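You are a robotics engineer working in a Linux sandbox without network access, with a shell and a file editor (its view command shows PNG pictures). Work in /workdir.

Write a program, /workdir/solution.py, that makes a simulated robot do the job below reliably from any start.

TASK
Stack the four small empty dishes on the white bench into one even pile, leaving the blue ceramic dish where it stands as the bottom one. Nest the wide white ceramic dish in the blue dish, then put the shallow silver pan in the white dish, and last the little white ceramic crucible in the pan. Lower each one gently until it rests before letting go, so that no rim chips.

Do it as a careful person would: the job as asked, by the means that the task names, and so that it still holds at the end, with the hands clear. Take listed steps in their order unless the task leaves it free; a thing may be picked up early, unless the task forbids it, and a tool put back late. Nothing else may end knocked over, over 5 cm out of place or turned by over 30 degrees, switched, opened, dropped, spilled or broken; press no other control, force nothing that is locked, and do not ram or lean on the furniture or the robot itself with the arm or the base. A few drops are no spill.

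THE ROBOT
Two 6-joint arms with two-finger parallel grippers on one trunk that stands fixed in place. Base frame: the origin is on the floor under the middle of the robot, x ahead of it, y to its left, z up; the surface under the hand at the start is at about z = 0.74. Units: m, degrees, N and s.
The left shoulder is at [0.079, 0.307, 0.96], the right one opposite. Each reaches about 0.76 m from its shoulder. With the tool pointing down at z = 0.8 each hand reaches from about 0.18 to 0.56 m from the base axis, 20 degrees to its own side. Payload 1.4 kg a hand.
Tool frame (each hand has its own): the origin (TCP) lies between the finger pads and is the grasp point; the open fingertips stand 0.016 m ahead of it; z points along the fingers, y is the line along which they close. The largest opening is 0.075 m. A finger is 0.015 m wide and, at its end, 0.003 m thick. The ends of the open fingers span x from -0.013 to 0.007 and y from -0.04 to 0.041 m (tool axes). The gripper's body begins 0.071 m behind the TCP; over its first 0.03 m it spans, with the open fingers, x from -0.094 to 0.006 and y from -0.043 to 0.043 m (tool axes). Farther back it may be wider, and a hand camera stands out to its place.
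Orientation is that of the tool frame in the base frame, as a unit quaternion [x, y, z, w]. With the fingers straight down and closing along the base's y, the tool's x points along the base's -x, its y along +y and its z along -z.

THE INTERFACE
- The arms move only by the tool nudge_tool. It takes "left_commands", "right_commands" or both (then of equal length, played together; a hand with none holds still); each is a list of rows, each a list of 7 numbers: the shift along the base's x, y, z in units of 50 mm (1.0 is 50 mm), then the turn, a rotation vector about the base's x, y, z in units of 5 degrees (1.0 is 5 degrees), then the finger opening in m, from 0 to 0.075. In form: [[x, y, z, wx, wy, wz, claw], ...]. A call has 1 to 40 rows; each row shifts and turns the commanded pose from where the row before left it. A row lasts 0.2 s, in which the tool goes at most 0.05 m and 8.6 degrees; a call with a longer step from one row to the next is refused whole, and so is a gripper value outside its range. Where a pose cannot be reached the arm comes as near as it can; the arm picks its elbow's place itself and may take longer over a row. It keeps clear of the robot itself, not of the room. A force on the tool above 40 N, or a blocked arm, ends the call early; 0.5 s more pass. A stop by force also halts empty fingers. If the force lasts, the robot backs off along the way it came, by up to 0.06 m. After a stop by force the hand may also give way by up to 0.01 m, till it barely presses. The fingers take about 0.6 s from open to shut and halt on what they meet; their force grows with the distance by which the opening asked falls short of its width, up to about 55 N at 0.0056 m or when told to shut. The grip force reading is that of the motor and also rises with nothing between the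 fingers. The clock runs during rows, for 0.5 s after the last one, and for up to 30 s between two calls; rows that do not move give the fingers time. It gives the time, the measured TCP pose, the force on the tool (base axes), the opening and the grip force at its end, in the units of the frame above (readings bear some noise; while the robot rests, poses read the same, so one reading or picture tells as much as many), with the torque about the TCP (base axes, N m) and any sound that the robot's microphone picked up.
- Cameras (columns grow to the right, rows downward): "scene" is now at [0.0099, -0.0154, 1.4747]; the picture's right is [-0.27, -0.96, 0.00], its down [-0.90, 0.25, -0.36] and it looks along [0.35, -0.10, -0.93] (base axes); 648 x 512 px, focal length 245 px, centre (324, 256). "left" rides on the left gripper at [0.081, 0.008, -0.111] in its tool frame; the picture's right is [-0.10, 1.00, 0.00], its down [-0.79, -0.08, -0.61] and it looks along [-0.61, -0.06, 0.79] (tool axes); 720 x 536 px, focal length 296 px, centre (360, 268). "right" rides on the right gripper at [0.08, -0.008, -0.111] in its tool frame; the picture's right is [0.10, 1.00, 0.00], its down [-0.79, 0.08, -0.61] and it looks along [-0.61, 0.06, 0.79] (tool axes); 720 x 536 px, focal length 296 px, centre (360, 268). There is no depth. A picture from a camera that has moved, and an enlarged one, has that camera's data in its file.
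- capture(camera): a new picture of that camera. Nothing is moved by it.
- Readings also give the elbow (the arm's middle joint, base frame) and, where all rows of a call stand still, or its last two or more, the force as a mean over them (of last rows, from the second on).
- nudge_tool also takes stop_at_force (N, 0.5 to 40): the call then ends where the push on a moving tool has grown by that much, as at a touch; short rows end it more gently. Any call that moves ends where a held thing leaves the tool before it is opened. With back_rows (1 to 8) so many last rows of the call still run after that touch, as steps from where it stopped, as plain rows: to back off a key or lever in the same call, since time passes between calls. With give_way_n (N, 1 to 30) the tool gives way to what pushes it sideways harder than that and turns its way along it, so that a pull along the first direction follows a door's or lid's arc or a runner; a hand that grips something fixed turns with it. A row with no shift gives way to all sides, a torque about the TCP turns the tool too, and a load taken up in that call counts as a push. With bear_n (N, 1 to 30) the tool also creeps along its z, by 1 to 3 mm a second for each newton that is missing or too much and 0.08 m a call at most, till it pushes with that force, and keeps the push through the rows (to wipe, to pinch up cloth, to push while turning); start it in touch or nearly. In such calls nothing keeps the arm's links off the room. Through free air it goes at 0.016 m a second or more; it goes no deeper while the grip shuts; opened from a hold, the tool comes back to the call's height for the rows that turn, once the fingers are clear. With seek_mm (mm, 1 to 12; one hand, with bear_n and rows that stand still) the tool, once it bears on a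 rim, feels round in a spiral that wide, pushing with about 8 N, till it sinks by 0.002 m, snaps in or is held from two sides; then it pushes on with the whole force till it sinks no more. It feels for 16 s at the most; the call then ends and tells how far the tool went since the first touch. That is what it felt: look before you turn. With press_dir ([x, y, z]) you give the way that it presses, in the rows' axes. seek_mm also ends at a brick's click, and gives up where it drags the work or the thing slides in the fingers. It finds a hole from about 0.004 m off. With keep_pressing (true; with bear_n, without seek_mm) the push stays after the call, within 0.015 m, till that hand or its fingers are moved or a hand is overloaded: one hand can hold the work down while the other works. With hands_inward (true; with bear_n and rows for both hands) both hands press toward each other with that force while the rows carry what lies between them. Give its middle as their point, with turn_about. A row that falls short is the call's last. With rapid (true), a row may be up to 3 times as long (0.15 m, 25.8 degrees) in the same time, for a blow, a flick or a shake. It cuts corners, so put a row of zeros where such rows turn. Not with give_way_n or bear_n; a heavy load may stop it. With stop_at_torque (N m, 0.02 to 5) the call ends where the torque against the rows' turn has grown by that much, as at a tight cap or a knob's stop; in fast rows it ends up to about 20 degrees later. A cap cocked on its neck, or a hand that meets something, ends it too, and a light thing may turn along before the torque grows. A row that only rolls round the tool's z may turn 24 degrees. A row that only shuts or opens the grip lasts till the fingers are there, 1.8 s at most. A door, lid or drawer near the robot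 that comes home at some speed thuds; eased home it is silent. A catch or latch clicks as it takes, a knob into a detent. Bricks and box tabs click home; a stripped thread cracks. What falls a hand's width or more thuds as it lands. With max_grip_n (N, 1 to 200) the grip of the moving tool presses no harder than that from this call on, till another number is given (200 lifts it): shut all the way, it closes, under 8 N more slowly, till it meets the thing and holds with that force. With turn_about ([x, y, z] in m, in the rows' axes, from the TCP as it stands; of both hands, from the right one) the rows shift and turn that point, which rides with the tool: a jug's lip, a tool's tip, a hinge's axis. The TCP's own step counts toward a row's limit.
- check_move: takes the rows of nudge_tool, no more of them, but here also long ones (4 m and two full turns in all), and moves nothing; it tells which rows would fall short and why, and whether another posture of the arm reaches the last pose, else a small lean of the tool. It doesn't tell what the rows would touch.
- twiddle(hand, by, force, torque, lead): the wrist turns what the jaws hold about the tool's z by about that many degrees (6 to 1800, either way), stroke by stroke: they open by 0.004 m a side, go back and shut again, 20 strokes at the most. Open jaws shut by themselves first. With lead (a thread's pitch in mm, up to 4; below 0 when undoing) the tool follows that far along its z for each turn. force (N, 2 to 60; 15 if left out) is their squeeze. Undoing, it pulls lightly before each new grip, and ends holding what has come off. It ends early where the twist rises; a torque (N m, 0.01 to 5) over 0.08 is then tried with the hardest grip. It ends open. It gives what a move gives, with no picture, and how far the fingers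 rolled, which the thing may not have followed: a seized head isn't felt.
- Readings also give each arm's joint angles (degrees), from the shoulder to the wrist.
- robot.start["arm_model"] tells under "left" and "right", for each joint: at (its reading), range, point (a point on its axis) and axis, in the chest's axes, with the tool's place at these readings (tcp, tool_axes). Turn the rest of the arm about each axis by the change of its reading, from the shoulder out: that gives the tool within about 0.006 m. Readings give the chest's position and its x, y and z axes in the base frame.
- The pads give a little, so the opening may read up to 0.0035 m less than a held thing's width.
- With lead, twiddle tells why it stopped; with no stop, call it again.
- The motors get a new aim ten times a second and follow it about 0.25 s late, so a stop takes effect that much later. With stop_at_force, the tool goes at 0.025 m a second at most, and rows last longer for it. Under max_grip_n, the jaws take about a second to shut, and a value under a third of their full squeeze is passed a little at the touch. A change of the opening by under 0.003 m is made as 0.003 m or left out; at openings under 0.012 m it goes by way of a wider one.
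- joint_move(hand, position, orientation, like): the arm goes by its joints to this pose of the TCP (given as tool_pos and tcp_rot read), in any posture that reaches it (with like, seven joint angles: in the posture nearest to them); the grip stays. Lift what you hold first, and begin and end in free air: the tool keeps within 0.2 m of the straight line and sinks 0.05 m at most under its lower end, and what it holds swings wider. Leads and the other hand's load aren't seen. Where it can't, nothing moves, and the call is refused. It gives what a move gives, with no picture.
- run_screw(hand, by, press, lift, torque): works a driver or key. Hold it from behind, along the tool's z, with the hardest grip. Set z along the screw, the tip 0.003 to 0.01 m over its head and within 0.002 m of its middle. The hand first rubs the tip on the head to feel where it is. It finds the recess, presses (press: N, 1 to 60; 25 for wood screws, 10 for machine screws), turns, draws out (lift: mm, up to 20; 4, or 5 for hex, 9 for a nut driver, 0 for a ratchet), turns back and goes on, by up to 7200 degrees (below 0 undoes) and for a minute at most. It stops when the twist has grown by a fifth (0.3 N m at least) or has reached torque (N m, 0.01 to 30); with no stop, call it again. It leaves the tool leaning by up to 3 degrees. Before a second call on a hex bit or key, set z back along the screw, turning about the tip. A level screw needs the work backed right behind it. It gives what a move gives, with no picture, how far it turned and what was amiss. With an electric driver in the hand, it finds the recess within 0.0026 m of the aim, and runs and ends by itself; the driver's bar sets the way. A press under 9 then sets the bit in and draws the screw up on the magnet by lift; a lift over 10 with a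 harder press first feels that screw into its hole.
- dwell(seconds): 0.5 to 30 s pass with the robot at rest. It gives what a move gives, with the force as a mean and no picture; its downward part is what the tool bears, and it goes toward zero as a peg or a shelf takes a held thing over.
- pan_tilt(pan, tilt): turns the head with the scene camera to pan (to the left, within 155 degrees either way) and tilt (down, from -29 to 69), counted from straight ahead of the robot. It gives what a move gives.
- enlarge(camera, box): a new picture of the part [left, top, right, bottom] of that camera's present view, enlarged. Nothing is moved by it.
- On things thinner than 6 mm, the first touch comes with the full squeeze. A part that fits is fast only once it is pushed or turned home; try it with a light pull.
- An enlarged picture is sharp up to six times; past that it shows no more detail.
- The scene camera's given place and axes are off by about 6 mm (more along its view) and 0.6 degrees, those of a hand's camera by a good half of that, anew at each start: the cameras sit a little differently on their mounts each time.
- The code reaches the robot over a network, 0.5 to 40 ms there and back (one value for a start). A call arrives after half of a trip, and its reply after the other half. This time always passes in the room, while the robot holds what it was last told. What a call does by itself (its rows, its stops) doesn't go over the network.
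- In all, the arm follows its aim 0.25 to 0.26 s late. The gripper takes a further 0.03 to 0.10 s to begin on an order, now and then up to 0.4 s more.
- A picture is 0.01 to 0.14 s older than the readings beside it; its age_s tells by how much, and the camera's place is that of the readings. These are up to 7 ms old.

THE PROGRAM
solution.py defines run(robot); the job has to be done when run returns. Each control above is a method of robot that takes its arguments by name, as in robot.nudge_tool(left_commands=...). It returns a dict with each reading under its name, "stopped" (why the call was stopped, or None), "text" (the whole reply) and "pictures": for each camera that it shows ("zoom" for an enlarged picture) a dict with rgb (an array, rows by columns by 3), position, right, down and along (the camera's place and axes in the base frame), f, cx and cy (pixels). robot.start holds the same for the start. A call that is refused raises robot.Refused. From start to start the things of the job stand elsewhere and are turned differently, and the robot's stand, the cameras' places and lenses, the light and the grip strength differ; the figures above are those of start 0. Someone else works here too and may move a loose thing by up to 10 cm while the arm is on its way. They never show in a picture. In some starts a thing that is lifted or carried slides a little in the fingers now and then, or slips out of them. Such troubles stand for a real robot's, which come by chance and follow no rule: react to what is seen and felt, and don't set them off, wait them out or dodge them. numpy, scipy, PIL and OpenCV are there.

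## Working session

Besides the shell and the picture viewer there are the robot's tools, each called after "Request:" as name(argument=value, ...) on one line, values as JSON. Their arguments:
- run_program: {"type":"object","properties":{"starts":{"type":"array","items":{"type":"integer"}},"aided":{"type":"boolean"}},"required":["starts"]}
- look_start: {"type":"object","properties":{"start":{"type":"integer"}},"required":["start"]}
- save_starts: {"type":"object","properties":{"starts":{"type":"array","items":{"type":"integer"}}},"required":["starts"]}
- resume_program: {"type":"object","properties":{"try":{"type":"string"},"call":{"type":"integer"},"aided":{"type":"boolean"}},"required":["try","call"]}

Start 0 reads:
t: 0.0
left_tool_pos: [0.2977, 0.4037, 0.9691]
left_tcp_rot: [-0.001, 1.0, 0.004, -0.003]
left_ft_force: [-0.1, 0.4, -0.2]
left_ft_torque: [0.06, 0.02, 0.0]
left_width: 0.075
left_grip_force: 0.0
left_joint angles: [-19.9, 6.3, 0.0, 100.5, 73.4, 90.6, -19.7]
left_elbow: [0.1059, 0.3171, 1.222]
right_tool_pos: [0.3235, -0.2251, 0.972]
right_tcp_rot: [0.0, 1.0, 0.003, -0.001]
right_ft_force: [0.8, 0.0, 0.2]
right_ft_torque: [0.02, 0.01, 0.01]
right_width: 0.075
right_grip_force: 0.1
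right_joint angles: [13.5, 9.7, 0.0, 95.9, 74.4, 89.7, 13.5]
right_elbow: [0.123, -0.2852, 1.2199]
chest position: [-0.0002, 0.0001, 0.9598]
chest axes: [[1.0, 0.0, 0.0], [0.0, 1.0, 0.0], [0.0, 0.0, 1.0]]
head pan, tilt: [-15.4, 68.8]
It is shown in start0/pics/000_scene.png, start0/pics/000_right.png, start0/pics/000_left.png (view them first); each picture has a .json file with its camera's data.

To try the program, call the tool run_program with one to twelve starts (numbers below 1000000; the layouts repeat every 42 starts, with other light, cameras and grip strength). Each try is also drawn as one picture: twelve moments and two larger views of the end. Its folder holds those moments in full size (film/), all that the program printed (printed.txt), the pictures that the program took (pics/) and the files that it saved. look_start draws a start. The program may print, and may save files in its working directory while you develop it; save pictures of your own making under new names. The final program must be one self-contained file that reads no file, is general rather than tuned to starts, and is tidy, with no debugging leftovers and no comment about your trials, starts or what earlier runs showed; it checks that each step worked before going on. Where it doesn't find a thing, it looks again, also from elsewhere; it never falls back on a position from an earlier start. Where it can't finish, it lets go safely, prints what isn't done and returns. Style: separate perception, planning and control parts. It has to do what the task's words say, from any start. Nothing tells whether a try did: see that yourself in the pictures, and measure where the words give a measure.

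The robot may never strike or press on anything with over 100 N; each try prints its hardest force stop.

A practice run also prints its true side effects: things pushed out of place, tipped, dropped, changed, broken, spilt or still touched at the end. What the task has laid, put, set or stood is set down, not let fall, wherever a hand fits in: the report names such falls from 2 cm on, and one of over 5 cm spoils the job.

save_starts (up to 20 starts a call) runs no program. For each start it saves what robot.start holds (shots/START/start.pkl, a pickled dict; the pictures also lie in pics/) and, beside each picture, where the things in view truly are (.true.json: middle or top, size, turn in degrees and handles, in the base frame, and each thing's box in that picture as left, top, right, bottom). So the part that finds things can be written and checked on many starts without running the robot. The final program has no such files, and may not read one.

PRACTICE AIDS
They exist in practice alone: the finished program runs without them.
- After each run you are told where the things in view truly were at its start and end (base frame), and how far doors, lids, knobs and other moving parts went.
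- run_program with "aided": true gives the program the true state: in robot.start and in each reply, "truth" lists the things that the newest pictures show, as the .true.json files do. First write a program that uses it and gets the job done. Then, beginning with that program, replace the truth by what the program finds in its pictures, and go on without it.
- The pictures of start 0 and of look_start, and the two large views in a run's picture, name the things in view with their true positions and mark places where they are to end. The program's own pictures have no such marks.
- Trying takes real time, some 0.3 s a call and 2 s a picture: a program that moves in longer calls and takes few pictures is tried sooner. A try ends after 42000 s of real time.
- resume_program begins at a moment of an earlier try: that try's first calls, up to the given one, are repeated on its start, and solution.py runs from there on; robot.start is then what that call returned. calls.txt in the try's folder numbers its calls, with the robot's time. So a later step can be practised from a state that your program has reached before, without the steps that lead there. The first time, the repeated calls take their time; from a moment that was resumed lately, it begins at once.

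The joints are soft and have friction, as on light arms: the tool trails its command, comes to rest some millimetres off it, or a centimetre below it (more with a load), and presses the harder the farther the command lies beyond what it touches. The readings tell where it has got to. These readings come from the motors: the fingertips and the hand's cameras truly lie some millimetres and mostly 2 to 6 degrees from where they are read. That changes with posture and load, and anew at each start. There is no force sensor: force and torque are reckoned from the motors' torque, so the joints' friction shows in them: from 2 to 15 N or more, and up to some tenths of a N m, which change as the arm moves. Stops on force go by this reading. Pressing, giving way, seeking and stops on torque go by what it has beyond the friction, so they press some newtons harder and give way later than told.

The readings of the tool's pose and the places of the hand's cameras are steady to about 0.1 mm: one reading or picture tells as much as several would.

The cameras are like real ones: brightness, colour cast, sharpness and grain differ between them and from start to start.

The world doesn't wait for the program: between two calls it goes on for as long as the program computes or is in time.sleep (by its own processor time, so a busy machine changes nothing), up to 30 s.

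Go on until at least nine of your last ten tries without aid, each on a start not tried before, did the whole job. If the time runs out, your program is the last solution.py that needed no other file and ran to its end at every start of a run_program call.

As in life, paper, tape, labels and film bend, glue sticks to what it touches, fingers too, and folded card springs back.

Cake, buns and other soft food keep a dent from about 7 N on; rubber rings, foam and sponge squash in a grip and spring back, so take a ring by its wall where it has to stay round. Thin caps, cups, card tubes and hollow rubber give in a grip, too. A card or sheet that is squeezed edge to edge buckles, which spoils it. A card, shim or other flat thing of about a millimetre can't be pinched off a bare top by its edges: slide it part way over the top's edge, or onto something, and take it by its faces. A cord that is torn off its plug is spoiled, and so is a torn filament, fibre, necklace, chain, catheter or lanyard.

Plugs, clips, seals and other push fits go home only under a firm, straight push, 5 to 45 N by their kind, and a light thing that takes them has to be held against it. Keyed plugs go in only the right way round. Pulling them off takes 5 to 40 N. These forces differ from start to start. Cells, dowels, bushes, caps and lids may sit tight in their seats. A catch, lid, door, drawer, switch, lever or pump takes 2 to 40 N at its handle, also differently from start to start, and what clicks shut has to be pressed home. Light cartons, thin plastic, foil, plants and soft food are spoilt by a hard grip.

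```bash
cd /workdir; ls -laR . | head -50; for f in start0/pics/*.json; do echo $f; cat $f; echo; done; nproc; free -g; python3 -c "import numpy, scipy, cv2, PIL; print(numpy.__version__, scipy.__version__, cv2.__version__, PIL.__version__)"; python3 --version; pip list 2>/dev/null
```

```text
.:
total 16
drwxr-xr-x  4 agent agent 4096 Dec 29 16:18 .
drwxr-xr-x 22 root  root  4096 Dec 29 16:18 ..
drwxr-xr-x  2 agent agent 4096 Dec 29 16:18 pics
drwxr-xr-x  3 agent agent 4096 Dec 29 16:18 start0

./pics:
total 8
drwxr-xr-x 2 agent agent 4096 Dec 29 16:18 .
drwxr-xr-x 4 agent agent 4096 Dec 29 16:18 ..

./start0:
total 12
drwxr-xr-x 3 agent agent 4096 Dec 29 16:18 .
drwxr-xr-x 4 agent agent 4096 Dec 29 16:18 ..
drwxr-xr-x 2 agent agent 4096 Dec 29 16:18 pics

./start0/pics:
total 1500
drwxr-xr-x 2 agent agent   4096 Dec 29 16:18 .
drwxr-xr-x 3 agent agent   4096 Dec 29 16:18 ..
-rw-r--r-- 1 agent agent    196 Jan  1  1970 000_left.json
-rw-r--r-- 1 agent agent 465261 Jan  1  1970 000_left.png
-rw-r--r-- 1 agent agent    197 Jan  1  1970 000_right.json
-rw-r--r-- 1 agent agent 521105 Jan  1  1970 000_right.png
-rw-r--r-- 1 agent agent    199 Jan  1  1970 000_scene.json
-rw-r--r-- 1 agent agent 522373 Jan  1  1970 000_scene.png
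start0/pics/000_left.json
{"position": [0.2182, 0.4111, 1.08], "right": [0.0949, 0.9954, 0.0068], "down": [0.7911, -0.0796, 0.6066], "along": [0.6044, -0.0522, -0.795], "f": 295.5, "cx": 360.0, "cy": 268.0, "age_s": 0.037}
start0/pics/000_right.json
{"position": [0.2431, -0.2335, 1.0828], "right": [-0.097, 0.9953, 0.0047], "down": [0.7875, 0.0738, 0.612], "along": [0.6087, 0.0631, -0.7908], "f": 295.5, "cx": 360.0, "cy": 268.0, "age_s": 0.019}
start0/pics/000_scene.json
{"position": [0.0099, -0.0154, 1.4747], "right": [-0.2663, -0.9639, 0.0], "down": [-0.8984, 0.2482, -0.3624], "along": [0.3493, -0.0965, -0.932], "f": 245.4, "cx": 324.0, "cy": 256.0, "age_s": 0.039}
2
               total        used        free      shared  buff/cache   available
Mem:               3           0           3           0           0           3
Swap:              0           0           0
2.3.5 1.16.1 4.12.0 12.3.0
Python 3.13.15
```

View /workdir/start0/pics/000_scene.png

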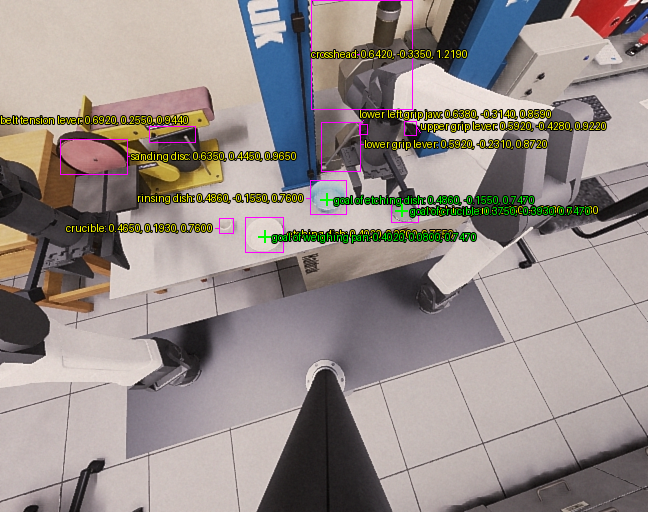

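View /workdir/start0/pics/000_right.png

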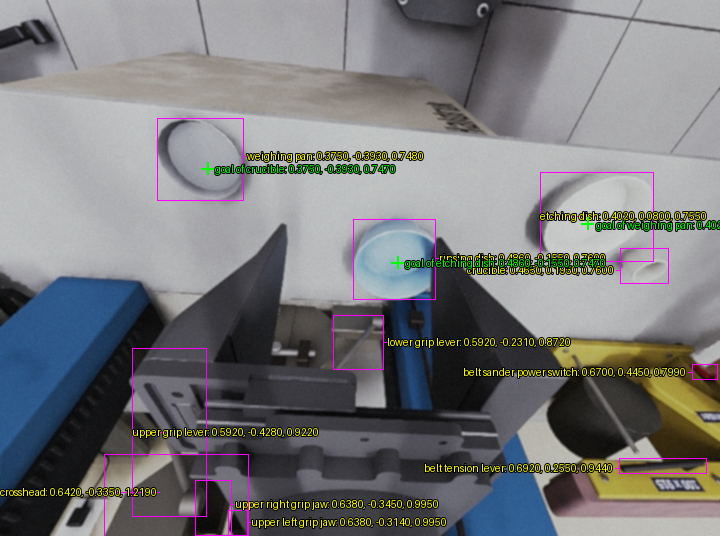

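View /workdir/start0/pics/000_left.png

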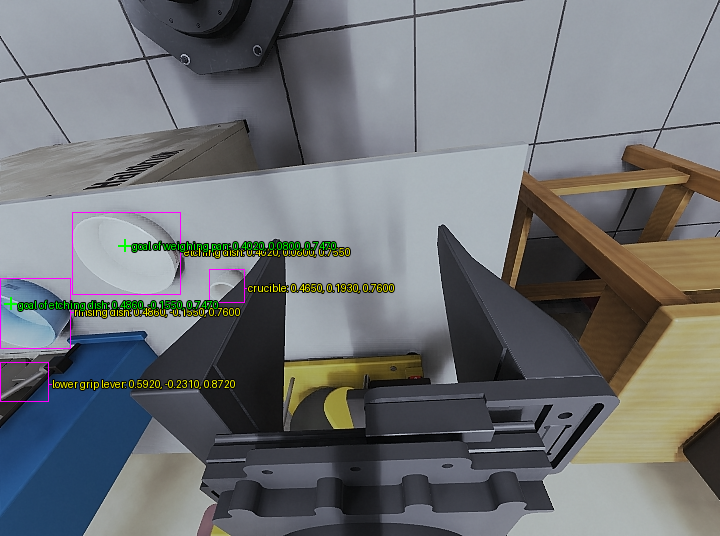

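Request:
save_starts(starts=[0,1,2,3,4,5,6,7,8,9,10,11,12,13,14,15,16,17,18,19])

```text
shots/0: start.pkl, pics/000_scene.true.json, pics/000_right.true.json, pics/000_left.true.json
shots/1: start.pkl, pics/000_scene.true.json, pics/000_right.true.json, pics/000_left.true.json
shots/2: start.pkl, pics/000_scene.true.json, pics/000_right.true.json, pics/000_left.true.json
shots/3: start.pkl, pics/000_scene.true.json, pics/000_right.true.json, pics/000_left.true.json
shots/4: start.pkl, pics/000_scene.true.json, pics/000_right.true.json, pics/000_left.true.json
shots/5: start.pkl, pics/000_scene.true.json, pics/000_right.true.json, pics/000_left.true.json
shots/6: start.pkl, pics/000_scene.true.json, pics/000_right.true.json, pics/000_left.true.json
shots/7: start.pkl, pics/000_scene.true.json, pics/000_right.true.json, pics/000_left.true.json
shots/8: start.pkl, pics/000_scene.true.json, pics/000_right.true.json, pics/000_left.true.json
shots/9: start.pkl, pics/000_scene.true.json, pics/000_right.true.json, pics/000_left.true.json
shots/10: start.pkl, pics/000_scene.true.json, pics/000_right.true.json, pics/000_left.true.json
shots/11: start.pkl, pics/000_scene.true.json, pics/000_right.true.json, pics/000_left.true.json
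shots/12: start.pkl, pics/000_scene.true.json, pics/000_right.true.json, pics/000_left.true.json
shots/13: start.pkl, pics/000_scene.true.json, pics/000_right.true.json, pics/000_left.true.json
shots/14: start.pkl, pics/000_scene.true.json, pics/000_right.true.json, pics/000_left.true.json
shots/15: start.pkl, pics/000_scene.true.json, pics/000_right.true.json, pics/000_left.true.json
shots/16: start.pkl, pics/000_scene.true.json, pics/000_right.true.json, pics/000_left.true.json
shots/17: start.pkl, pics/000_scene.true.json, pics/000_right.true.json, pics/000_left.true.json
shots/18: start.pkl, pics/000_scene.true.json, pics/000_right.true.json, pics/000_left.true.json
shots/19: start.pkl, pics/000_scene.true.json, pics/000_right.true.json, pics/000_left.true.json
```

Request:
save_starts(starts=[20,21,22,23,24,25,26,27,28,29,30,31,32,33,34,35,36,37,38,39])

```text
shots/20: start.pkl, pics/000_scene.true.json, pics/000_right.true.json, pics/000_left.true.json
shots/21: start.pkl, pics/000_scene.true.json, pics/000_right.true.json, pics/000_left.true.json
shots/22: start.pkl, pics/000_scene.true.json, pics/000_right.true.json, pics/000_left.true.json
shots/23: start.pkl, pics/000_scene.true.json, pics/000_right.true.json, pics/000_left.true.json
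shots/24: start.pkl, pics/000_scene.true.json, pics/000_right.true.json, pics/000_left.true.json
shots/25: start.pkl, pics/000_scene.true.json, pics/000_right.true.json, pics/000_left.true.json
shots/26: start.pkl, pics/000_scene.true.json, pics/000_right.true.json, pics/000_left.true.json
shots/27: start.pkl, pics/000_scene.true.json, pics/000_right.true.json, pics/000_left.true.json
shots/28: start.pkl, pics/000_scene.true.json, pics/000_right.true.json, pics/000_left.true.json
shots/29: start.pkl, pics/000_scene.true.json, pics/000_right.true.json, pics/000_left.true.json
shots/30: start.pkl, pics/000_scene.true.json, pics/000_right.true.json, pics/000_left.true.json
shots/31: start.pkl, pics/000_scene.true.json, pics/000_right.true.json, pics/000_left.true.json
shots/32: start.pkl, pics/000_scene.true.json, pics/000_right.true.json, pics/000_left.true.json
shots/33: start.pkl, pics/000_scene.true.json, pics/000_right.true.json, pics/000_left.true.json
shots/34: start.pkl, pics/000_scene.true.json, pics/000_right.true.json, pics/000_left.true.json
shots/35: start.pkl, pics/000_scene.true.json, pics/000_right.true.json, pics/000_left.true.json
shots/36: start.pkl, pics/000_scene.true.json, pics/000_right.true.json, pics/000_left.true.json
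shots/37: start.pkl, pics/000_scene.true.json, pics/000_right.true.json, pics/000_left.true.json
shots/38: start.pkl, pics/000_scene.true.json, pics/000_right.true.json, pics/000_left.true.json
shots/39: start.pkl, pics/000_scene.true.json, pics/000_right.true.json, pics/000_left.true.json
```

```bash
cd /workdir; ls -R shots/0; cat shots/0/pics/000_scene.true.json; echo; python3 -c "
import pickle
d=pickle.load(open('shots/0/start.pkl','rb'))
for k,v in d.items():
    if k=='pictures':
        for c,p in v.items(): print(c,{a:(b.shape if hasattr(b,'shape') and b.ndim==3 else b) for a,b in p.items()})
    else: print(k,':',v)
"
```

```text
shots/0:
pics
start.pkl

shots/0/pics:
000_left.json
000_left.png
000_left.true.json
000_right.json
000_right.png
000_right.true.json
000_scene.json
000_scene.png
000_scene.true.json
{"time_s": 0.0, "things": [{"name": "etching dish", "centre": [0.402, 0.08, 0.755], "size": [0.12, 0.117, 0.031], "yaw": 170.0, "tilt": 0, "foot_top_z": [0.74, 0.771], "box": [245, 217, 283, 252]}, {"name": "rinsing dish", "centre": [0.486, -0.155, 0.76], "size": [0.12, 0.117, 0.041], "yaw": -118.0, "tilt": 0, "foot_top_z": [0.74, 0.781], "box": [310, 180, 346, 214]}, {"name": "weighing pan", "centre": [0.375, -0.393, 0.748], "size": [0.09, 0.09, 0.015], "yaw": -153.0, "tilt": 0, "foot_top_z": [0.74, 0.755], "box": [391, 199, 418, 222]}, {"name": "crucible", "centre": [0.465, 0.193, 0.76], "size": [0.042, 0.042, 0.04], "yaw": 143.0, "tilt": 0, "foot_top_z": [0.74, 0.78], "box": [219, 218, 233, 233]}, {"name": "lower grip lever", "centre": [0.592, -0.231, 0.872], "handles": [[0.592, -0.263, 0.919]], "moves": "turns", "axis": [0.0, -1.0, 0.0], "pivot": [0.592, -0.169, 0.785], "now": 0.0, "shut_open": [0.0, 55.0], "box": [321, 122, 360, 171]}, {"name": "upper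 left grip jaw", "centre": [0.638, -0.314, 0.995], "moves": "slides", "axis": [0.0, -1.0, 0.0], "now": 0.0, "shut_open": [0.0, 0.003]}, {"name": "upper right grip jaw", "centre": [0.638, -0.345, 0.995], "moves": "slides", "axis": [0.0, 1.0, 0.0], "now": 0.0, "shut_open": [0.0, 0.003]}, {"name": "sanding disc", "centre": [0.635, 0.445, 0.965], "moves": "turns", "axis": [-1.0, 0.0, 0.0], "pivot": [0.635, 0.445, 0.965], "now": 0.0, "shut_open": [0.0, 360.0], "box": [60, 139, 127, 174]}, {"name": "upper grip lever", "centre": [0.592, -0.428, 0.922], "handles": [[0.592, -0.467, 0.875]], "moves": "turns", "axis": [0.0, 1.0, 0.0], "pivot": [0.592, -0.354, 1.01], "now": 0.0, "shut_open": [0.0, 55.0], "box": [404, 121, 416, 135]}, {"name": "lower left grip jaw", "centre": [0.638, -0.314, 0.859], "moves": "slides", "axis": [0.0, -1.0, 0.0], "now": 0.0, "shut_open": [0.0, 0.003], "box": [359, 124, 367, 134]}, {"name": "belt sander power switch", "centre": [0.67, 0.445, 0.799], "handles": [[0.665, 0.445, 0.798]], "moves": "turns", "axis": [0.0, 1.0, 0.0], "pivot": [0.675, 0.445, 0.8], "now": -0.0, "shut_open": [0.0, 24.0]}, {"name": "crosshead", "centre": [0.642, -0.335, 1.219], "moves": "slides", "axis": [0.0, 0.0, 1.0], "now": -0.0, "shut_open": [0.0, 0.28], "box": [311, 0, 412, 109]}, {"name": "belt tension lever", "centre": [0.692, 0.255, 0.944], "handles": [[0.694, 0.21, 0.947]], "moves": "turns", "axis": [-1.0, 0.0, 0.0], "pivot": [0.69, 0.31, 0.94], "now": -0.0, "shut_open": [0.0, 40.0], "box": [149, 126, 195, 142]}]}
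stopped : None
text : t: 0.0
left_tool_pos: [0.2977, 0.4037, 0.9691]
left_tcp_rot: [-0.001, 1.0, 0.004, -0.003]
left_ft_force: [-0.1, 0.4, -0.2]
left_ft_torque: [0.06, 0.02, 0.0]
left_width: 0.075
left_grip_force: 0.0
left_joint angles: [-19.9, 6.3, 0.0, 100.5, 73.4, 90.6, -19.7]
left_elbow: [0.1059, 0.3171, 1.222]
right_tool_pos: [0.3235, -0.2251, 0.972]
right_tcp_rot: [0.0, 1.0, 0.003, -0.001]
right_ft_force: [0.8, 0.0, 0.2]
right_ft_torque: [0.02, 0.01, 0.01]
right_width: 0.075
right_grip_force: 0.1
right_joint angles: [13.5, 9.7, 0.0, 95.9, 74.4, 89.7, 13.5]
right_elbow: [0.123, -0.2852, 1.2199]
chest position: [-0.0002, 0.0001, 0.9598]
chest axes: [[1.0, 0.0, 0.0], [0.0, 1.0, 0.0], [0.0, 0.0, 1.0]]
head pan, tilt: [-15.4, 68.8]
t : 0.0
left_tool_pos : [0.2977, 0.4037, 0.9691]
left_tcp_rot : [-0.001, 1.0, 0.004, -0.003]
left_ft_force : [-0.1, 0.4, -0.2]
left_ft_torque : [0.06, 0.02, 0.0]
left_width : 0.075
left_grip_force : 0.0
left_joint angles : [-19.9, 6.3, 0.0, 100.5, 73.4, 90.6, -19.7]
left_elbow : [0.1059, 0.3171, 1.222]
right_tool_pos : [0.3235, -0.2251, 0.972]
right_tcp_rot : [0.0, 1.0, 0.003, -0.001]
right_ft_force : [0.8, 0.0, 0.2]
right_ft_torque : [0.02, 0.01, 0.01]
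right_width : 0.075
right_grip_force : 0.1
right_joint angles : [13.5, 9.7, 0.0, 95.9, 74.4, 89.7, 13.5]
right_elbow : [0.123, -0.2852, 1.2199]
chest position : [-0.0002, 0.0001, 0.9598]
chest axes : [[1.0, 0.0, 0.0], [0.0, 1.0, 0.0], [0.0, 0.0, 1.0]]
head pan, tilt : [-15.4, 68.8]
scene {'position': array([ 0.0099, -0.0154,  1.4747]), 'right': array([-0.2663, -0.9639,  0.    ]), 'down': array([-0.8984,  0.2482, -0.3624]), 'along': array([ 0.3493, -0.0965, -0.932 ]), 'f': 245.4, 'cx': 324.0, 'cy': 256.0, 'age_s': 0.039, 'rgb': (512, 648, 3)}
right {'position': array([ 0.2431, -0.2335,  1.0828]), 'right': array([-0.097 ,  0.9953,  0.0047]), 'down': array([0.7875, 0.0738, 0.612 ]), 'along': array([ 0.6087,  0.0631, -0.7908]), 'f': 295.5, 'cx': 360.0, 'cy': 268.0, 'age_s': 0.019, 'rgb': (536, 720, 3)}
left {'position': array([0.2182, 0.4111, 1.08  ]), 'right': array([0.0949, 0.9954, 0.0068]), 'down': array([ 0.7911, -0.0796,  0.6066]), 'along': array([ 0.6044, -0.0522, -0.795 ]), 'f': 295.5, 'cx': 360.0, 'cy': 268.0, 'age_s': 0.037, 'rgb': (536, 720, 3)}
arm_model : {'left': {'at': [-19.88, 6.3, 0.0, 100.46, 73.42, 90.6, -19.74], 'range': [[-148.0, 173.0], [-88.0, 118.0], [0.0, 0.0], [2.0, 175.0], [-88.0, 88.0], [2.0, 178.0], [-118.0, 118.0]], 'point': [[0.06, 0.3, -0.0409], [0.0788, 0.3068, 0.0], [0.0788, 0.3068, 0.0], [0.106, 0.3166, 0.2624], [0.3429, 0.4023, 0.2492], [0.3799, 0.4157, 0.1751], [0.3425, 0.4026, 0.1399]], 'axis': [[0.0, 0.0, -1.0], [-0.3401, 0.9404, 0.0], [0.0, 0.0, 0.0], [-0.3401, 0.9404, 0.0], [-0.3401, 0.9404, 0.0], [0.9404, 0.3401, -0.0029], [0.0063, -0.0088, 0.9999]], 'slides': [False, False, False, False, False, False, False], 'tcp': [0.2977, 0.4036, 0.0092], 'tool_axes': [[-1.0, -0.0024, 0.0063], [-0.0024, 1.0, 0.0089], [-0.0063, 0.0088, -0.9999]]},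 'right': {'at': [13.5, 9.66, 0.0, 95.94, 74.38, 89.67, 13.54], 'range': [[-148.0, 173.0], [-88.0, 118.0], [0.0, 0.0], [2.0, 175.0], [-88.0, 88.0], [2.0, 178.0], [-118.0, 118.0]], 'point': [[0.06, -0.3, -0.0409], [0.0794, -0.2953, 0.0], [0.0794, -0.2953, 0.0], [0.1225, -0.285, 0.2603], [0.3677, -0.2261, 0.2522], [0.4061, -0.2169, 0.1782], [0.3677, -0.2259, 0.1429]], 'axis': [[0.0, 0.0, 1.0], [-0.2335, 0.9724, 0.0], [0.0, 0.0, 0.0], [-0.2335, 0.9724, 0.0], [-0.2335, 0.9724, 0.0], [-0.9724, -0.2335, -0.0004], [-0.001, 0.0057, -1.0]], 'slides': [False, False, False, False, False, False, False], 'tcp': [0.3235, -0.2251, 0.0119], 'tool_axes': [[-1.0, 0.0005, 0.001], [0.0006, 1.0, 0.0057], [-0.001, 0.0057, -1.0]]}}
```

Request:
save_starts(starts=[40,41,42,43])

```text
shots/40: start.pkl, pics/000_scene.true.json, pics/000_right.true.json, pics/000_left.true.json
shots/41: start.pkl, pics/000_scene.true.json, pics/000_right.true.json, pics/000_left.true.json
shots/42: start.pkl, pics/000_scene.true.json, pics/000_right.true.json, pics/000_left.true.json
shots/43: start.pkl, pics/000_scene.true.json, pics/000_right.true.json, pics/000_left.true.json
```

```bash
cd /workdir; cat > tab.py <<'E'
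import json,pickle,glob,os
for s in range(44):
    if not os.path.exists(f'shots/{s}'): continue
    d=pickle.load(open(f'shots/{s}/start.pkl','rb'))
    T={}
    for c in ['scene','left','right']:
        for t in json.load(open(f'shots/{s}/pics/000_{c}.true.json'))['things']: T[t['name']]=t
    line=f'{s:2d} '
    for n in ['rinsing dish','etching dish','weighing pan','crucible']:
        t=T.get(n)
        line+= (f"{n[:4]} {t['centre'][0]:.3f} {t['centre'][1]:+.3f} s{t['size'][0]:.3f},{t['size'][2]:.3f} z{t['foot_top_z'][0]:.3f}| " if t else f'{n} ??? |')
    line+=f" L{d['left_tool_pos']} R{d['right_tool_pos']} {d['head pan, tilt']}"
    print(line)
    o=[(n,t['centre']) for n,t in T.items() if n in('lower grip lever','sanding disc')]
    print('      ',o, [n for n in T if n not in ['rinsing dish','etching dish','weighing pan','crucible','lower grip lever','sanding disc','upper left grip jaw','upper right grip jaw','upper grip lever','lower left grip jaw','lower right grip jaw','belt sander power switch','crosshead','belt tension lever']])
E
python3 tab.py
```

```text
 0 rins 0.486 -0.155 s0.120,0.041 z0.740| etch 0.402 +0.080 s0.120,0.031 z0.740| weig 0.375 -0.393 s0.090,0.015 z0.740| cruc 0.465 +0.193 s0.042,0.040 z0.740|  L[0.2977, 0.4037, 0.9691] R[0.3235, -0.2251, 0.972] [-15.4, 68.8]
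       [('lower grip lever', [0.592, -0.231, 0.872]), ('sanding disc', [0.635, 0.445, 0.965])] []
 1 rins 0.560 -0.059 s0.120,0.041 z0.740| etch 0.551 +0.149 s0.120,0.031 z0.740| weig 0.483 -0.267 s0.090,0.015 z0.740| cruc 0.411 +0.229 s0.042,0.040 z0.740|  L[0.271, 0.4556, 0.9703] R[0.3428, -0.1946, 0.9722] [3.0, 57.9]
       [('lower grip lever', [0.642, -0.031, 0.872])] ['crosshead up button', 'test speed dial']
 2 rins 0.527 -0.070 s0.120,0.041 z0.740| etch 0.578 +0.110 s0.120,0.031 z0.740| weig 0.511 -0.269 s0.090,0.015 z0.740| cruc 0.615 +0.252 s0.042,0.040 z0.740|  L[0.274, 0.4504, 0.9702] R[0.2978, -0.1468, 0.9719] [1.9, 47.8]
       [('lower grip lever', [0.692, -0.181, 0.872])] []
 3 rins 0.585 -0.040 s0.120,0.041 z0.740| etch 0.498 +0.138 s0.120,0.031 z0.740| weig 0.522 -0.184 s0.090,0.015 z0.740| cruc 0.456 +0.330 s0.042,0.040 z0.740|  L[0.2578, 0.4701, 1.0126] R[0.3177, -0.0983, 0.9724] [20.7, 54.6]
       [('lower grip lever', [0.692, -0.281, 0.872])] []
 4 rins 0.580 -0.218 s0.120,0.041 z0.740| etch 0.494 -0.036 s0.120,0.031 z0.740| weig 0.524 -0.500 s0.090,0.015 z0.740| cruc 0.435 +0.142 s0.042,0.040 z0.740|  L[0.3082, 0.3743, 0.9705] R[0.3321, -0.356, 0.9722] [-15.8, 52.4]
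       [('lower grip lever', [0.642, -0.181, 0.872]), ('sanding disc', [0.685, 0.495, 0.965])] ['test speed dial']
 5 rins 0.483 -0.101 s0.120,0.041 z0.740| etch 0.574 +0.094 s0.120,0.031 z0.740| weig 0.559 -0.324 s0.090,0.015 z0.740| cruc 0.446 +0.240 s0.042,0.040 z0.740|  L[0.2807, 0.4353, 0.9698] R[0.3015, -0.1412, 0.9727] [-7.2, 64.2]
       [('lower grip lever', [0.692, -0.281, 0.872])] []
 6 rins 0.486 -0.178 s0.120,0.041 z0.740| etch 0.464 +0.025 s0.120,0.031 z0.740| weig 0.367 -0.367 s0.090,0.015 z0.740| cruc 0.519 +0.158 s0.042,0.040 z0.740|  L[0.3005, 0.3983, 0.9694] R[0.2896, -0.2697, 0.972] [0.4, 68.8]
       [('lower grip lever', [0.592, -0.181, 0.872]), ('sanding disc', [0.635, 0.495, 0.965])] []
 7 rins 0.553 -0.147 s0.120,0.041 z0.740| etch 0.543 +0.028 s0.120,0.031 z0.740| weig 0.420 -0.301 s0.090,0.015 z0.740| cruc 0.566 +0.230 s0.042,0.040 z0.740|  L[0.3205, 0.0973, 0.9729] R[0.2915, -0.1612, 1.002] [-8.5, 49.6]
       [('lower grip lever', [0.642, -0.231, 0.872])] []
 8 rins 0.586 -0.269 s0.120,0.041 z0.740| etch 0.544 -0.044 s0.120,0.031 z0.740| weig 0.489 -0.516 s0.090,0.015 z0.740| cruc 0.444 +0.117 s0.042,0.040 z0.740|  L[0.3098, 0.3678, 0.9698] R[0.3041, -0.3139, 1.0107] [-13.0, 45.6]
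       [('lower grip lever', [0.692, -0.281, 0.872]), ('sanding disc', [0.735, 0.395, 0.965])] []
 9 rins 0.496 -0.131 s0.120,0.041 z0.740| etch 0.590 +0.082 s0.120,0.031 z0.740| weig 0.569 -0.342 s0.090,0.015 z0.740| cruc 0.454 +0.269 s0.042,0.040 z0.740|  L[0.2837, 0.434, 0.9702] R[0.2935, -0.1549, 0.9722] [-11.3, 64.5]
       [('lower grip lever', [0.692, -0.231, 0.872])] []
10 rins 0.521 -0.249 s0.120,0.041 z0.740| etch 0.495 -0.037 s0.120,0.031 z0.740| weig 0.451 -0.429 s0.090,0.015 z0.740| cruc 0.465 +0.102 s0.042,0.040 z0.740|  L[0.3102, 0.377, 0.9711] R[0.2904, -0.2659, 0.9714] [-28.5, 53.6]
       [('lower grip lever', [0.642, -0.231, 0.872]), ('sanding disc', [0.685, 0.445, 0.965])] []
11 rins 0.485 -0.122 s0.120,0.041 z0.740| etch 0.554 +0.094 s0.120,0.031 z0.740| weig 0.558 -0.305 s0.090,0.015 z0.740| cruc 0.535 +0.296 s0.042,0.040 z0.740|  L[0.2778, 0.4407, 1.0229] R[0.3038, -0.1357, 0.972] [0.5, 63.2]
       [('lower grip lever', [0.642, -0.231, 0.872]), ('sanding disc', [0.685, 0.445, 0.965])] []
12 rins 0.435 -0.263 s0.120,0.041 z0.740| etch 0.533 -0.018 s0.120,0.031 z0.740| weig 0.433 -0.461 s0.090,0.015 z0.740| cruc 0.494 +0.220 s0.042,0.040 z0.740|  L[0.3073, 0.3803, 0.9694] R[0.2956, -0.3174, 0.9715] [-8.1, 68.3]
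       [('lower grip lever', [0.642, -0.181, 0.872]), ('sanding disc', [0.685, 0.495, 0.965])] []
13 rins 0.560 -0.272 s0.120,0.041 z0.740| etch 0.548 -0.074 s0.120,0.031 z0.740| weig 0.541 -0.504 s0.090,0.015 z0.740| cruc 0.575 +0.116 s0.042,0.040 z0.740|  L[0.3084, 0.37, 0.9703] R[0.2652, -0.2921, 1.0231] [-21.7, 53.6]
       [('sanding disc', [0.685, 0.445, 0.965]), ('lower grip lever', [0.642, -0.231, 0.872])] []
14 rins 0.552 +0.035 s0.120,0.041 z0.740| etch 0.461 +0.237 s0.120,0.031 z0.740| weig 0.540 -0.151 s0.090,0.015 z0.740| cruc 0.484 +0.414 s0.042,0.040 z0.740|  L[0.3286, 0.2177, 0.9719] R[0.32, -0.0909, 0.9719] [19.4, 64.2]
       [('lower grip lever', [0.642, -0.181, 0.872])] []
15 rins 0.557 -0.248 s0.120,0.041 z0.740| etch 0.507 -0.066 s0.120,0.031 z0.740| weig 0.490 -0.443 s0.090,0.015 z0.740| cruc 0.478 +0.104 s0.042,0.040 z0.740|  L[0.3104, 0.3746, 0.9702] R[0.3049, -0.326, 0.9717] [-3.6, 61.7]
       [('lower grip lever', [0.642, -0.231, 0.872]), ('sanding disc', [0.685, 0.445, 0.965])] []
16 rins 0.505 -0.267 s0.120,0.041 z0.740| etch 0.379 -0.098 s0.120,0.031 z0.740| weig 0.441 -0.510 s0.090,0.015 z0.740| cruc 0.478 +0.044 s0.042,0.040 z0.740|  L[0.2719, -0.0058, 0.9743] R[0.2313, -0.3178, 0.9709] [-13.4, 56.8]
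       [('lower grip lever', [0.592, -0.281, 0.872])] []
17 rins 0.502 +0.015 s0.120,0.041 z0.740| etch 0.571 +0.196 s0.120,0.031 z0.740| weig 0.624 -0.149 s0.090,0.015 z0.740| cruc 0.580 +0.369 s0.042,0.040 z0.740|  L[0.2431, 0.484, 0.9704] R[0.3098, -0.1215, 0.997] [4.1, 48.0]
       [('lower grip lever', [0.692, -0.181, 0.872])] []
18 rins 0.536 -0.034 s0.120,0.041 z0.740| etch 0.583 +0.145 s0.120,0.031 z0.740| weig 0.569 -0.177 s0.090,0.015 z0.740| cruc 0.585 +0.269 s0.042,0.040 z0.740|  L[0.2576, 0.4688, 0.9699] R[0.2507, -0.1055, 1.0214] [-1.5, 57.9]
       [] []
19 rins 0.530 +0.040 s0.120,0.041 z0.740| etch 0.548 +0.207 s0.120,0.031 z0.740| weig 0.620 -0.235 s0.090,0.015 z0.740| cruc 0.533 +0.310 s0.042,0.040 z0.740|  L[0.2538, 0.4748, 0.9696] R[0.2644, -0.0707, 0.9986] [-3.6, 54.7]
       [] []
20 rins 0.570 -0.287 s0.120,0.041 z0.740| etch 0.508 -0.007 s0.120,0.031 z0.740| weig 0.494 -0.494 s0.090,0.015 z0.740| cruc 0.400 +0.136 s0.042,0.040 z0.740|  L[0.3089, 0.3742, 0.9693] R[0.2886, -0.2653, 1.0341] [-19.7, 61.7]
       [('sanding disc', [0.685, 0.395, 0.965]), ('lower grip lever', [0.642, -0.281, 0.872])] []
21 rins 0.469 -0.165 s0.120,0.041 z0.740| etch 0.494 +0.019 s0.120,0.031 z0.740| weig 0.472 -0.324 s0.090,0.015 z0.740| cruc 0.473 +0.180 s0.042,0.040 z0.740|  L[0.2946, 0.4131, 0.9703] R[0.3047, -0.2501, 0.9718] [-12.2, 49.0]
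       [('lower grip lever', [0.592, -0.281, 0.872]), ('sanding disc', [0.635, 0.395, 0.965])] []
22 rins 0.386 -0.289 s0.120,0.041 z0.740| etch 0.501 +0.050 s0.120,0.031 z0.740| weig 0.428 -0.454 s0.090,0.015 z0.740| cruc 0.497 +0.193 s0.042,0.040 z0.740|  L[0.3056, 0.3867, 0.9708] R[0.3081, -0.2452, 1.0203] [-6.2, 54.3]
       [('lower grip lever', [0.592, -0.231, 0.872]), ('sanding disc', [0.635, 0.445, 0.965])] []
23 rins 0.538 -0.232 s0.120,0.041 z0.740| etch 0.591 -0.047 s0.120,0.031 z0.740| weig 0.545 -0.418 s0.090,0.015 z0.740| cruc 0.468 -0.006 s0.042,0.040 z0.740|  L[0.3053, 0.3819, 0.9715] R[0.3112, -0.2423, 0.9719] [-10.3, 51.5]
       [('lower grip lever', [0.692, -0.281, 0.872]), ('sanding disc', [0.735, 0.395, 0.965])] []
24 rins 0.600 -0.276 s0.120,0.041 z0.740| etch 0.511 -0.081 s0.120,0.031 z0.740| weig 0.552 -0.411 s0.090,0.015 z0.740| cruc 0.573 +0.104 s0.042,0.040 z0.740|  L[0.272, 0.0316, 0.9965] R[0.3068, -0.2478, 1.0062] [-16.7, 48.6]
       [('lower grip lever', [0.692, -0.281, 0.872])] []
25 rins 0.605 -0.171 s0.120,0.041 z0.740| etch 0.578 +0.058 s0.120,0.031 z0.740| weig 0.539 -0.350 s0.090,0.015 z0.740| cruc 0.604 +0.189 s0.042,0.040 z0.740|  L[0.2874, 0.4222, 1.0066] R[0.2815, -0.1779, 1.0206] [-20.4, 51.3]
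       [('lower grip lever', [0.692, -0.181, 0.872])] []
26 rins 0.523 +0.002 s0.120,0.041 z0.740| etch 0.589 +0.206 s0.120,0.031 z0.740| weig 0.555 -0.208 s0.090,0.015 z0.740| cruc 0.398 +0.339 s0.042,0.040 z0.740|  L[0.2501, 0.4809, 0.9713] R[0.3075, -0.1268, 1.0052] [9.1, 58.4]
       [('lower grip lever', [0.642, -0.231, 0.872]), ('sanding disc', [0.685, 0.445, 0.965])] []
27 rins 0.598 -0.046 s0.120,0.041 z0.740| etch 0.556 +0.094 s0.120,0.031 z0.740| weig 0.490 -0.255 s0.090,0.015 z0.740| cruc 0.492 +0.244 s0.042,0.040 z0.740|  L[0.2728, 0.4492, 0.9699] R[0.3349, -0.2099, 0.9721] [-6.0, 66.3]
       [('lower grip lever', [0.692, -0.081, 0.872])] []
28 rins 0.505 -0.168 s0.120,0.041 z0.740| etch 0.517 +0.011 s0.120,0.031 z0.740| weig 0.570 -0.322 s0.090,0.015 z0.740| cruc 0.520 +0.167 s0.042,0.040 z0.740|  L[0.2926, 0.4158, 0.9696] R[0.2817, -0.179, 1.0244] [-7.8, 57.3]
       [('sanding disc', [0.685, 0.445, 0.965]), ('lower grip lever', [0.642, -0.231, 0.872])] []
29 rins 0.604 +0.059 s0.120,0.041 z0.740| etch 0.573 +0.271 s0.120,0.031 z0.740| weig 0.496 -0.088 s0.090,0.015 z0.740| cruc 0.517 +0.464 s0.042,0.040 z0.740|  L[0.2177, 0.5082, 0.9987] R[0.2675, -0.0576, 0.9728] [21.6, 50.1]
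       [] []
30 rins 0.576 -0.341 s0.120,0.041 z0.740| etch 0.477 -0.152 s0.120,0.031 z0.740| weig 0.564 -0.515 s0.090,0.015 z0.740| cruc 0.458 -0.034 s0.042,0.040 z0.740|  L[0.2735, -0.0018, 0.9731] R[0.2587, -0.374, 0.971] [-20.1, 61.9]
       [] []
31 rins 0.535 -0.329 s0.120,0.041 z0.740| etch 0.585 -0.001 s0.120,0.031 z0.740| weig 0.551 -0.605 s0.090,0.015 z0.740| cruc 0.459 -0.012 s0.042,0.040 z0.740|  L[0.3131, 0.3579, 0.9711] R[0.2799, -0.2786, 1.0081] [-20.8, 59.4]
       [('sanding disc', [0.735, 0.395, 0.965]), ('lower grip lever', [0.692, -0.281, 0.872])] []
32 rins 0.549 -0.225 s0.120,0.041 z0.740| etch 0.509 -0.046 s0.120,0.031 z0.740| weig 0.503 -0.416 s0.090,0.015 z0.740| cruc 0.511 +0.112 s0.042,0.040 z0.740|  L[0.3049, 0.3841, 0.9699] R[0.3022, -0.3459, 0.9715] [-11.9, 59.4]
       [('lower grip lever', [0.642, -0.181, 0.872]), ('sanding disc', [0.685, 0.495, 0.965])] []
33 rins 0.560 +0.053 s0.120,0.041 z0.740| etch 0.517 +0.278 s0.120,0.031 z0.740| weig 0.434 -0.214 s0.090,0.015 z0.740| cruc 0.461 +0.477 s0.042,0.040 z0.740|  L[0.2303, 0.499, 0.9703] R[0.2707, -0.0429, 0.9721] [15.2, 57.3]
       [('lower grip lever', [0.642, -0.231, 0.872])] []
34 rins 0.500 +0.151 s0.120,0.041 z0.740| etch 0.507 +0.366 s0.120,0.031 z0.740| weig 0.490 -0.199 s0.090,0.015 z0.740| cruc 0.491 +0.506 s0.042,0.040 z0.740|  L[0.2092, 0.5147, 0.9714] R[0.2673, -0.0471, 0.9724] [6.3, 53.4]
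       [] []
35 rins 0.491 -0.046 s0.120,0.041 z0.740| etch 0.503 +0.170 s0.120,0.031 z0.740| weig 0.492 -0.275 s0.090,0.015 z0.740| cruc 0.537 +0.308 s0.042,0.040 z0.740|  L[0.2655, 0.4613, 0.9702] R[0.3136, -0.113, 0.9708] [-4.9, 44.7]
       [('lower grip lever', [0.692, -0.281, 0.872])] []
36 rins 0.540 -0.001 s0.120,0.041 z0.740| etch 0.433 +0.168 s0.120,0.031 z0.740| weig 0.453 -0.293 s0.090,0.015 z0.740| cruc 0.459 +0.276 s0.042,0.040 z0.740|  L[0.2986, 0.1484, 0.972] R[0.3038, -0.1371, 0.9722] [5.5, 54.5]
       [('lower grip lever', [0.642, -0.281, 0.872])] []
37 rins 0.549 -0.154 s0.120,0.041 z0.740| etch 0.554 +0.008 s0.120,0.031 z0.740| weig 0.564 -0.318 s0.090,0.015 z0.740| cruc 0.433 +0.316 s0.042,0.040 z0.740|  L[0.286, 0.4243, 0.9702] R[0.2842, -0.174, 1.018] [-5.6, 58.6]
       [('lower grip lever', [0.642, -0.281, 0.872]), ('sanding disc', [0.685, 0.395, 0.965])] []
38 rins 0.559 -0.194 s0.120,0.041 z0.740| etch 0.447 +0.017 s0.120,0.031 z0.740| weig 0.508 -0.353 s0.090,0.015 z0.740| cruc 0.584 +0.239 s0.042,0.040 z0.740|  L[0.2956, 0.4123, 0.9734] R[0.3155, -0.2361, 0.9719] [-17.3, 62.2]
       [('lower grip lever', [0.642, -0.231, 0.872]), ('sanding disc', [0.685, 0.445, 0.965])] []
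39 rins 0.442 -0.234 s0.120,0.041 z0.740| etch 0.441 +0.010 s0.120,0.031 z0.740| weig 0.580 -0.485 s0.090,0.015 z0.740| cruc 0.589 +0.086 s0.042,0.040 z0.740|  L[0.3082, 0.381, 0.9702] R[0.3248, -0.2631, 0.9722] [-21.3, 61.8]
       [('lower grip lever', [0.642, -0.281, 0.872]), ('sanding disc', [0.685, 0.395, 0.965])] []
40 rins 0.449 -0.295 s0.120,0.041 z0.740| etch 0.555 -0.081 s0.120,0.031 z0.740| weig 0.579 -0.395 s0.090,0.015 z0.740| cruc 0.478 +0.165 s0.042,0.040 z0.740|  L[0.2709, 0.0378, 0.9729] R[0.2998, -0.2562, 1.0056] [-1.3, 64.2]
       [('lower grip lever', [0.642, -0.231, 0.872])] []
41 rins 0.460 -0.210 s0.120,0.041 z0.740| etch 0.518 -0.019 s0.120,0.031 z0.740| weig 0.440 -0.365 s0.090,0.015 z0.740| cruc 0.527 +0.133 s0.042,0.040 z0.740|  L[0.3011, 0.3941, 0.9698] R[0.3535, -0.3109, 0.9722] [-14.0, 52.5]
       [('lower grip lever', [0.642, -0.231, 0.872]), ('sanding disc', [0.685, 0.445, 0.965])] []
42 rins 0.486 -0.155 s0.120,0.041 z0.740| etch 0.402 +0.080 s0.120,0.031 z0.740| weig 0.375 -0.393 s0.090,0.015 z0.740| cruc 0.465 +0.193 s0.042,0.040 z0.740|  L[0.2976, 0.4034, 0.9692] R[0.3113, -0.2413, 0.972] [-21.1, 65.9]
       [('lower grip lever', [0.592, -0.231, 0.872]), ('sanding disc', [0.635, 0.445, 0.965])] []
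43 rins 0.560 -0.059 s0.120,0.041 z0.740| etch 0.551 +0.149 s0.120,0.031 z0.740| weig 0.483 -0.267 s0.090,0.015 z0.740| cruc 0.411 +0.229 s0.042,0.040 z0.740|  L[0.2707, 0.4551, 0.9703] R[0.3023, -0.1392, 0.9722] [-17.9, 56.9]
       [('lower grip lever', [0.642, -0.031, 0.872])] []
```

```bash
cd /workdir; mkdir -p v; cat > mont.py <<'E'
import sys,cv2,numpy as np
def mont(files,cols,out,scale=1.0):
    ims=[cv2.imread(f) if isinstance(f,str) else f for f in files]
    h=max(i.shape[0] for i in ims); w=max(i.shape[1] for i in ims)
    rows=(len(ims)+cols-1)//cols
    M=np.zeros((rows*h,cols*w,3),np.uint8)
    for k,i in enumerate(ims):
        M[k//cols*h:k//cols*h+i.shape[0],k%cols*w:k%cols*w+i.shape[1]]=i
    if scale!=1: M=cv2.resize(M,None,fx=scale,fy=scale,interpolation=cv2.INTER_AREA if scale<1 else cv2.INTER_CUBIC)
    cv2.imwrite(out,M)
if __name__=='__main__':
    mont(sys.argv[4:],int(sys.argv[2]),sys.argv[1],float(sys.argv[3]))
E
python3 mont.py v/a.png 3 1 shots/{0,1,2,3,4,5}/pics/000_scene.png
python3 mont.py v/b.png 2 1 shots/{0,1,16,30}/pics/000_right.png
```

```text
(no output)
```

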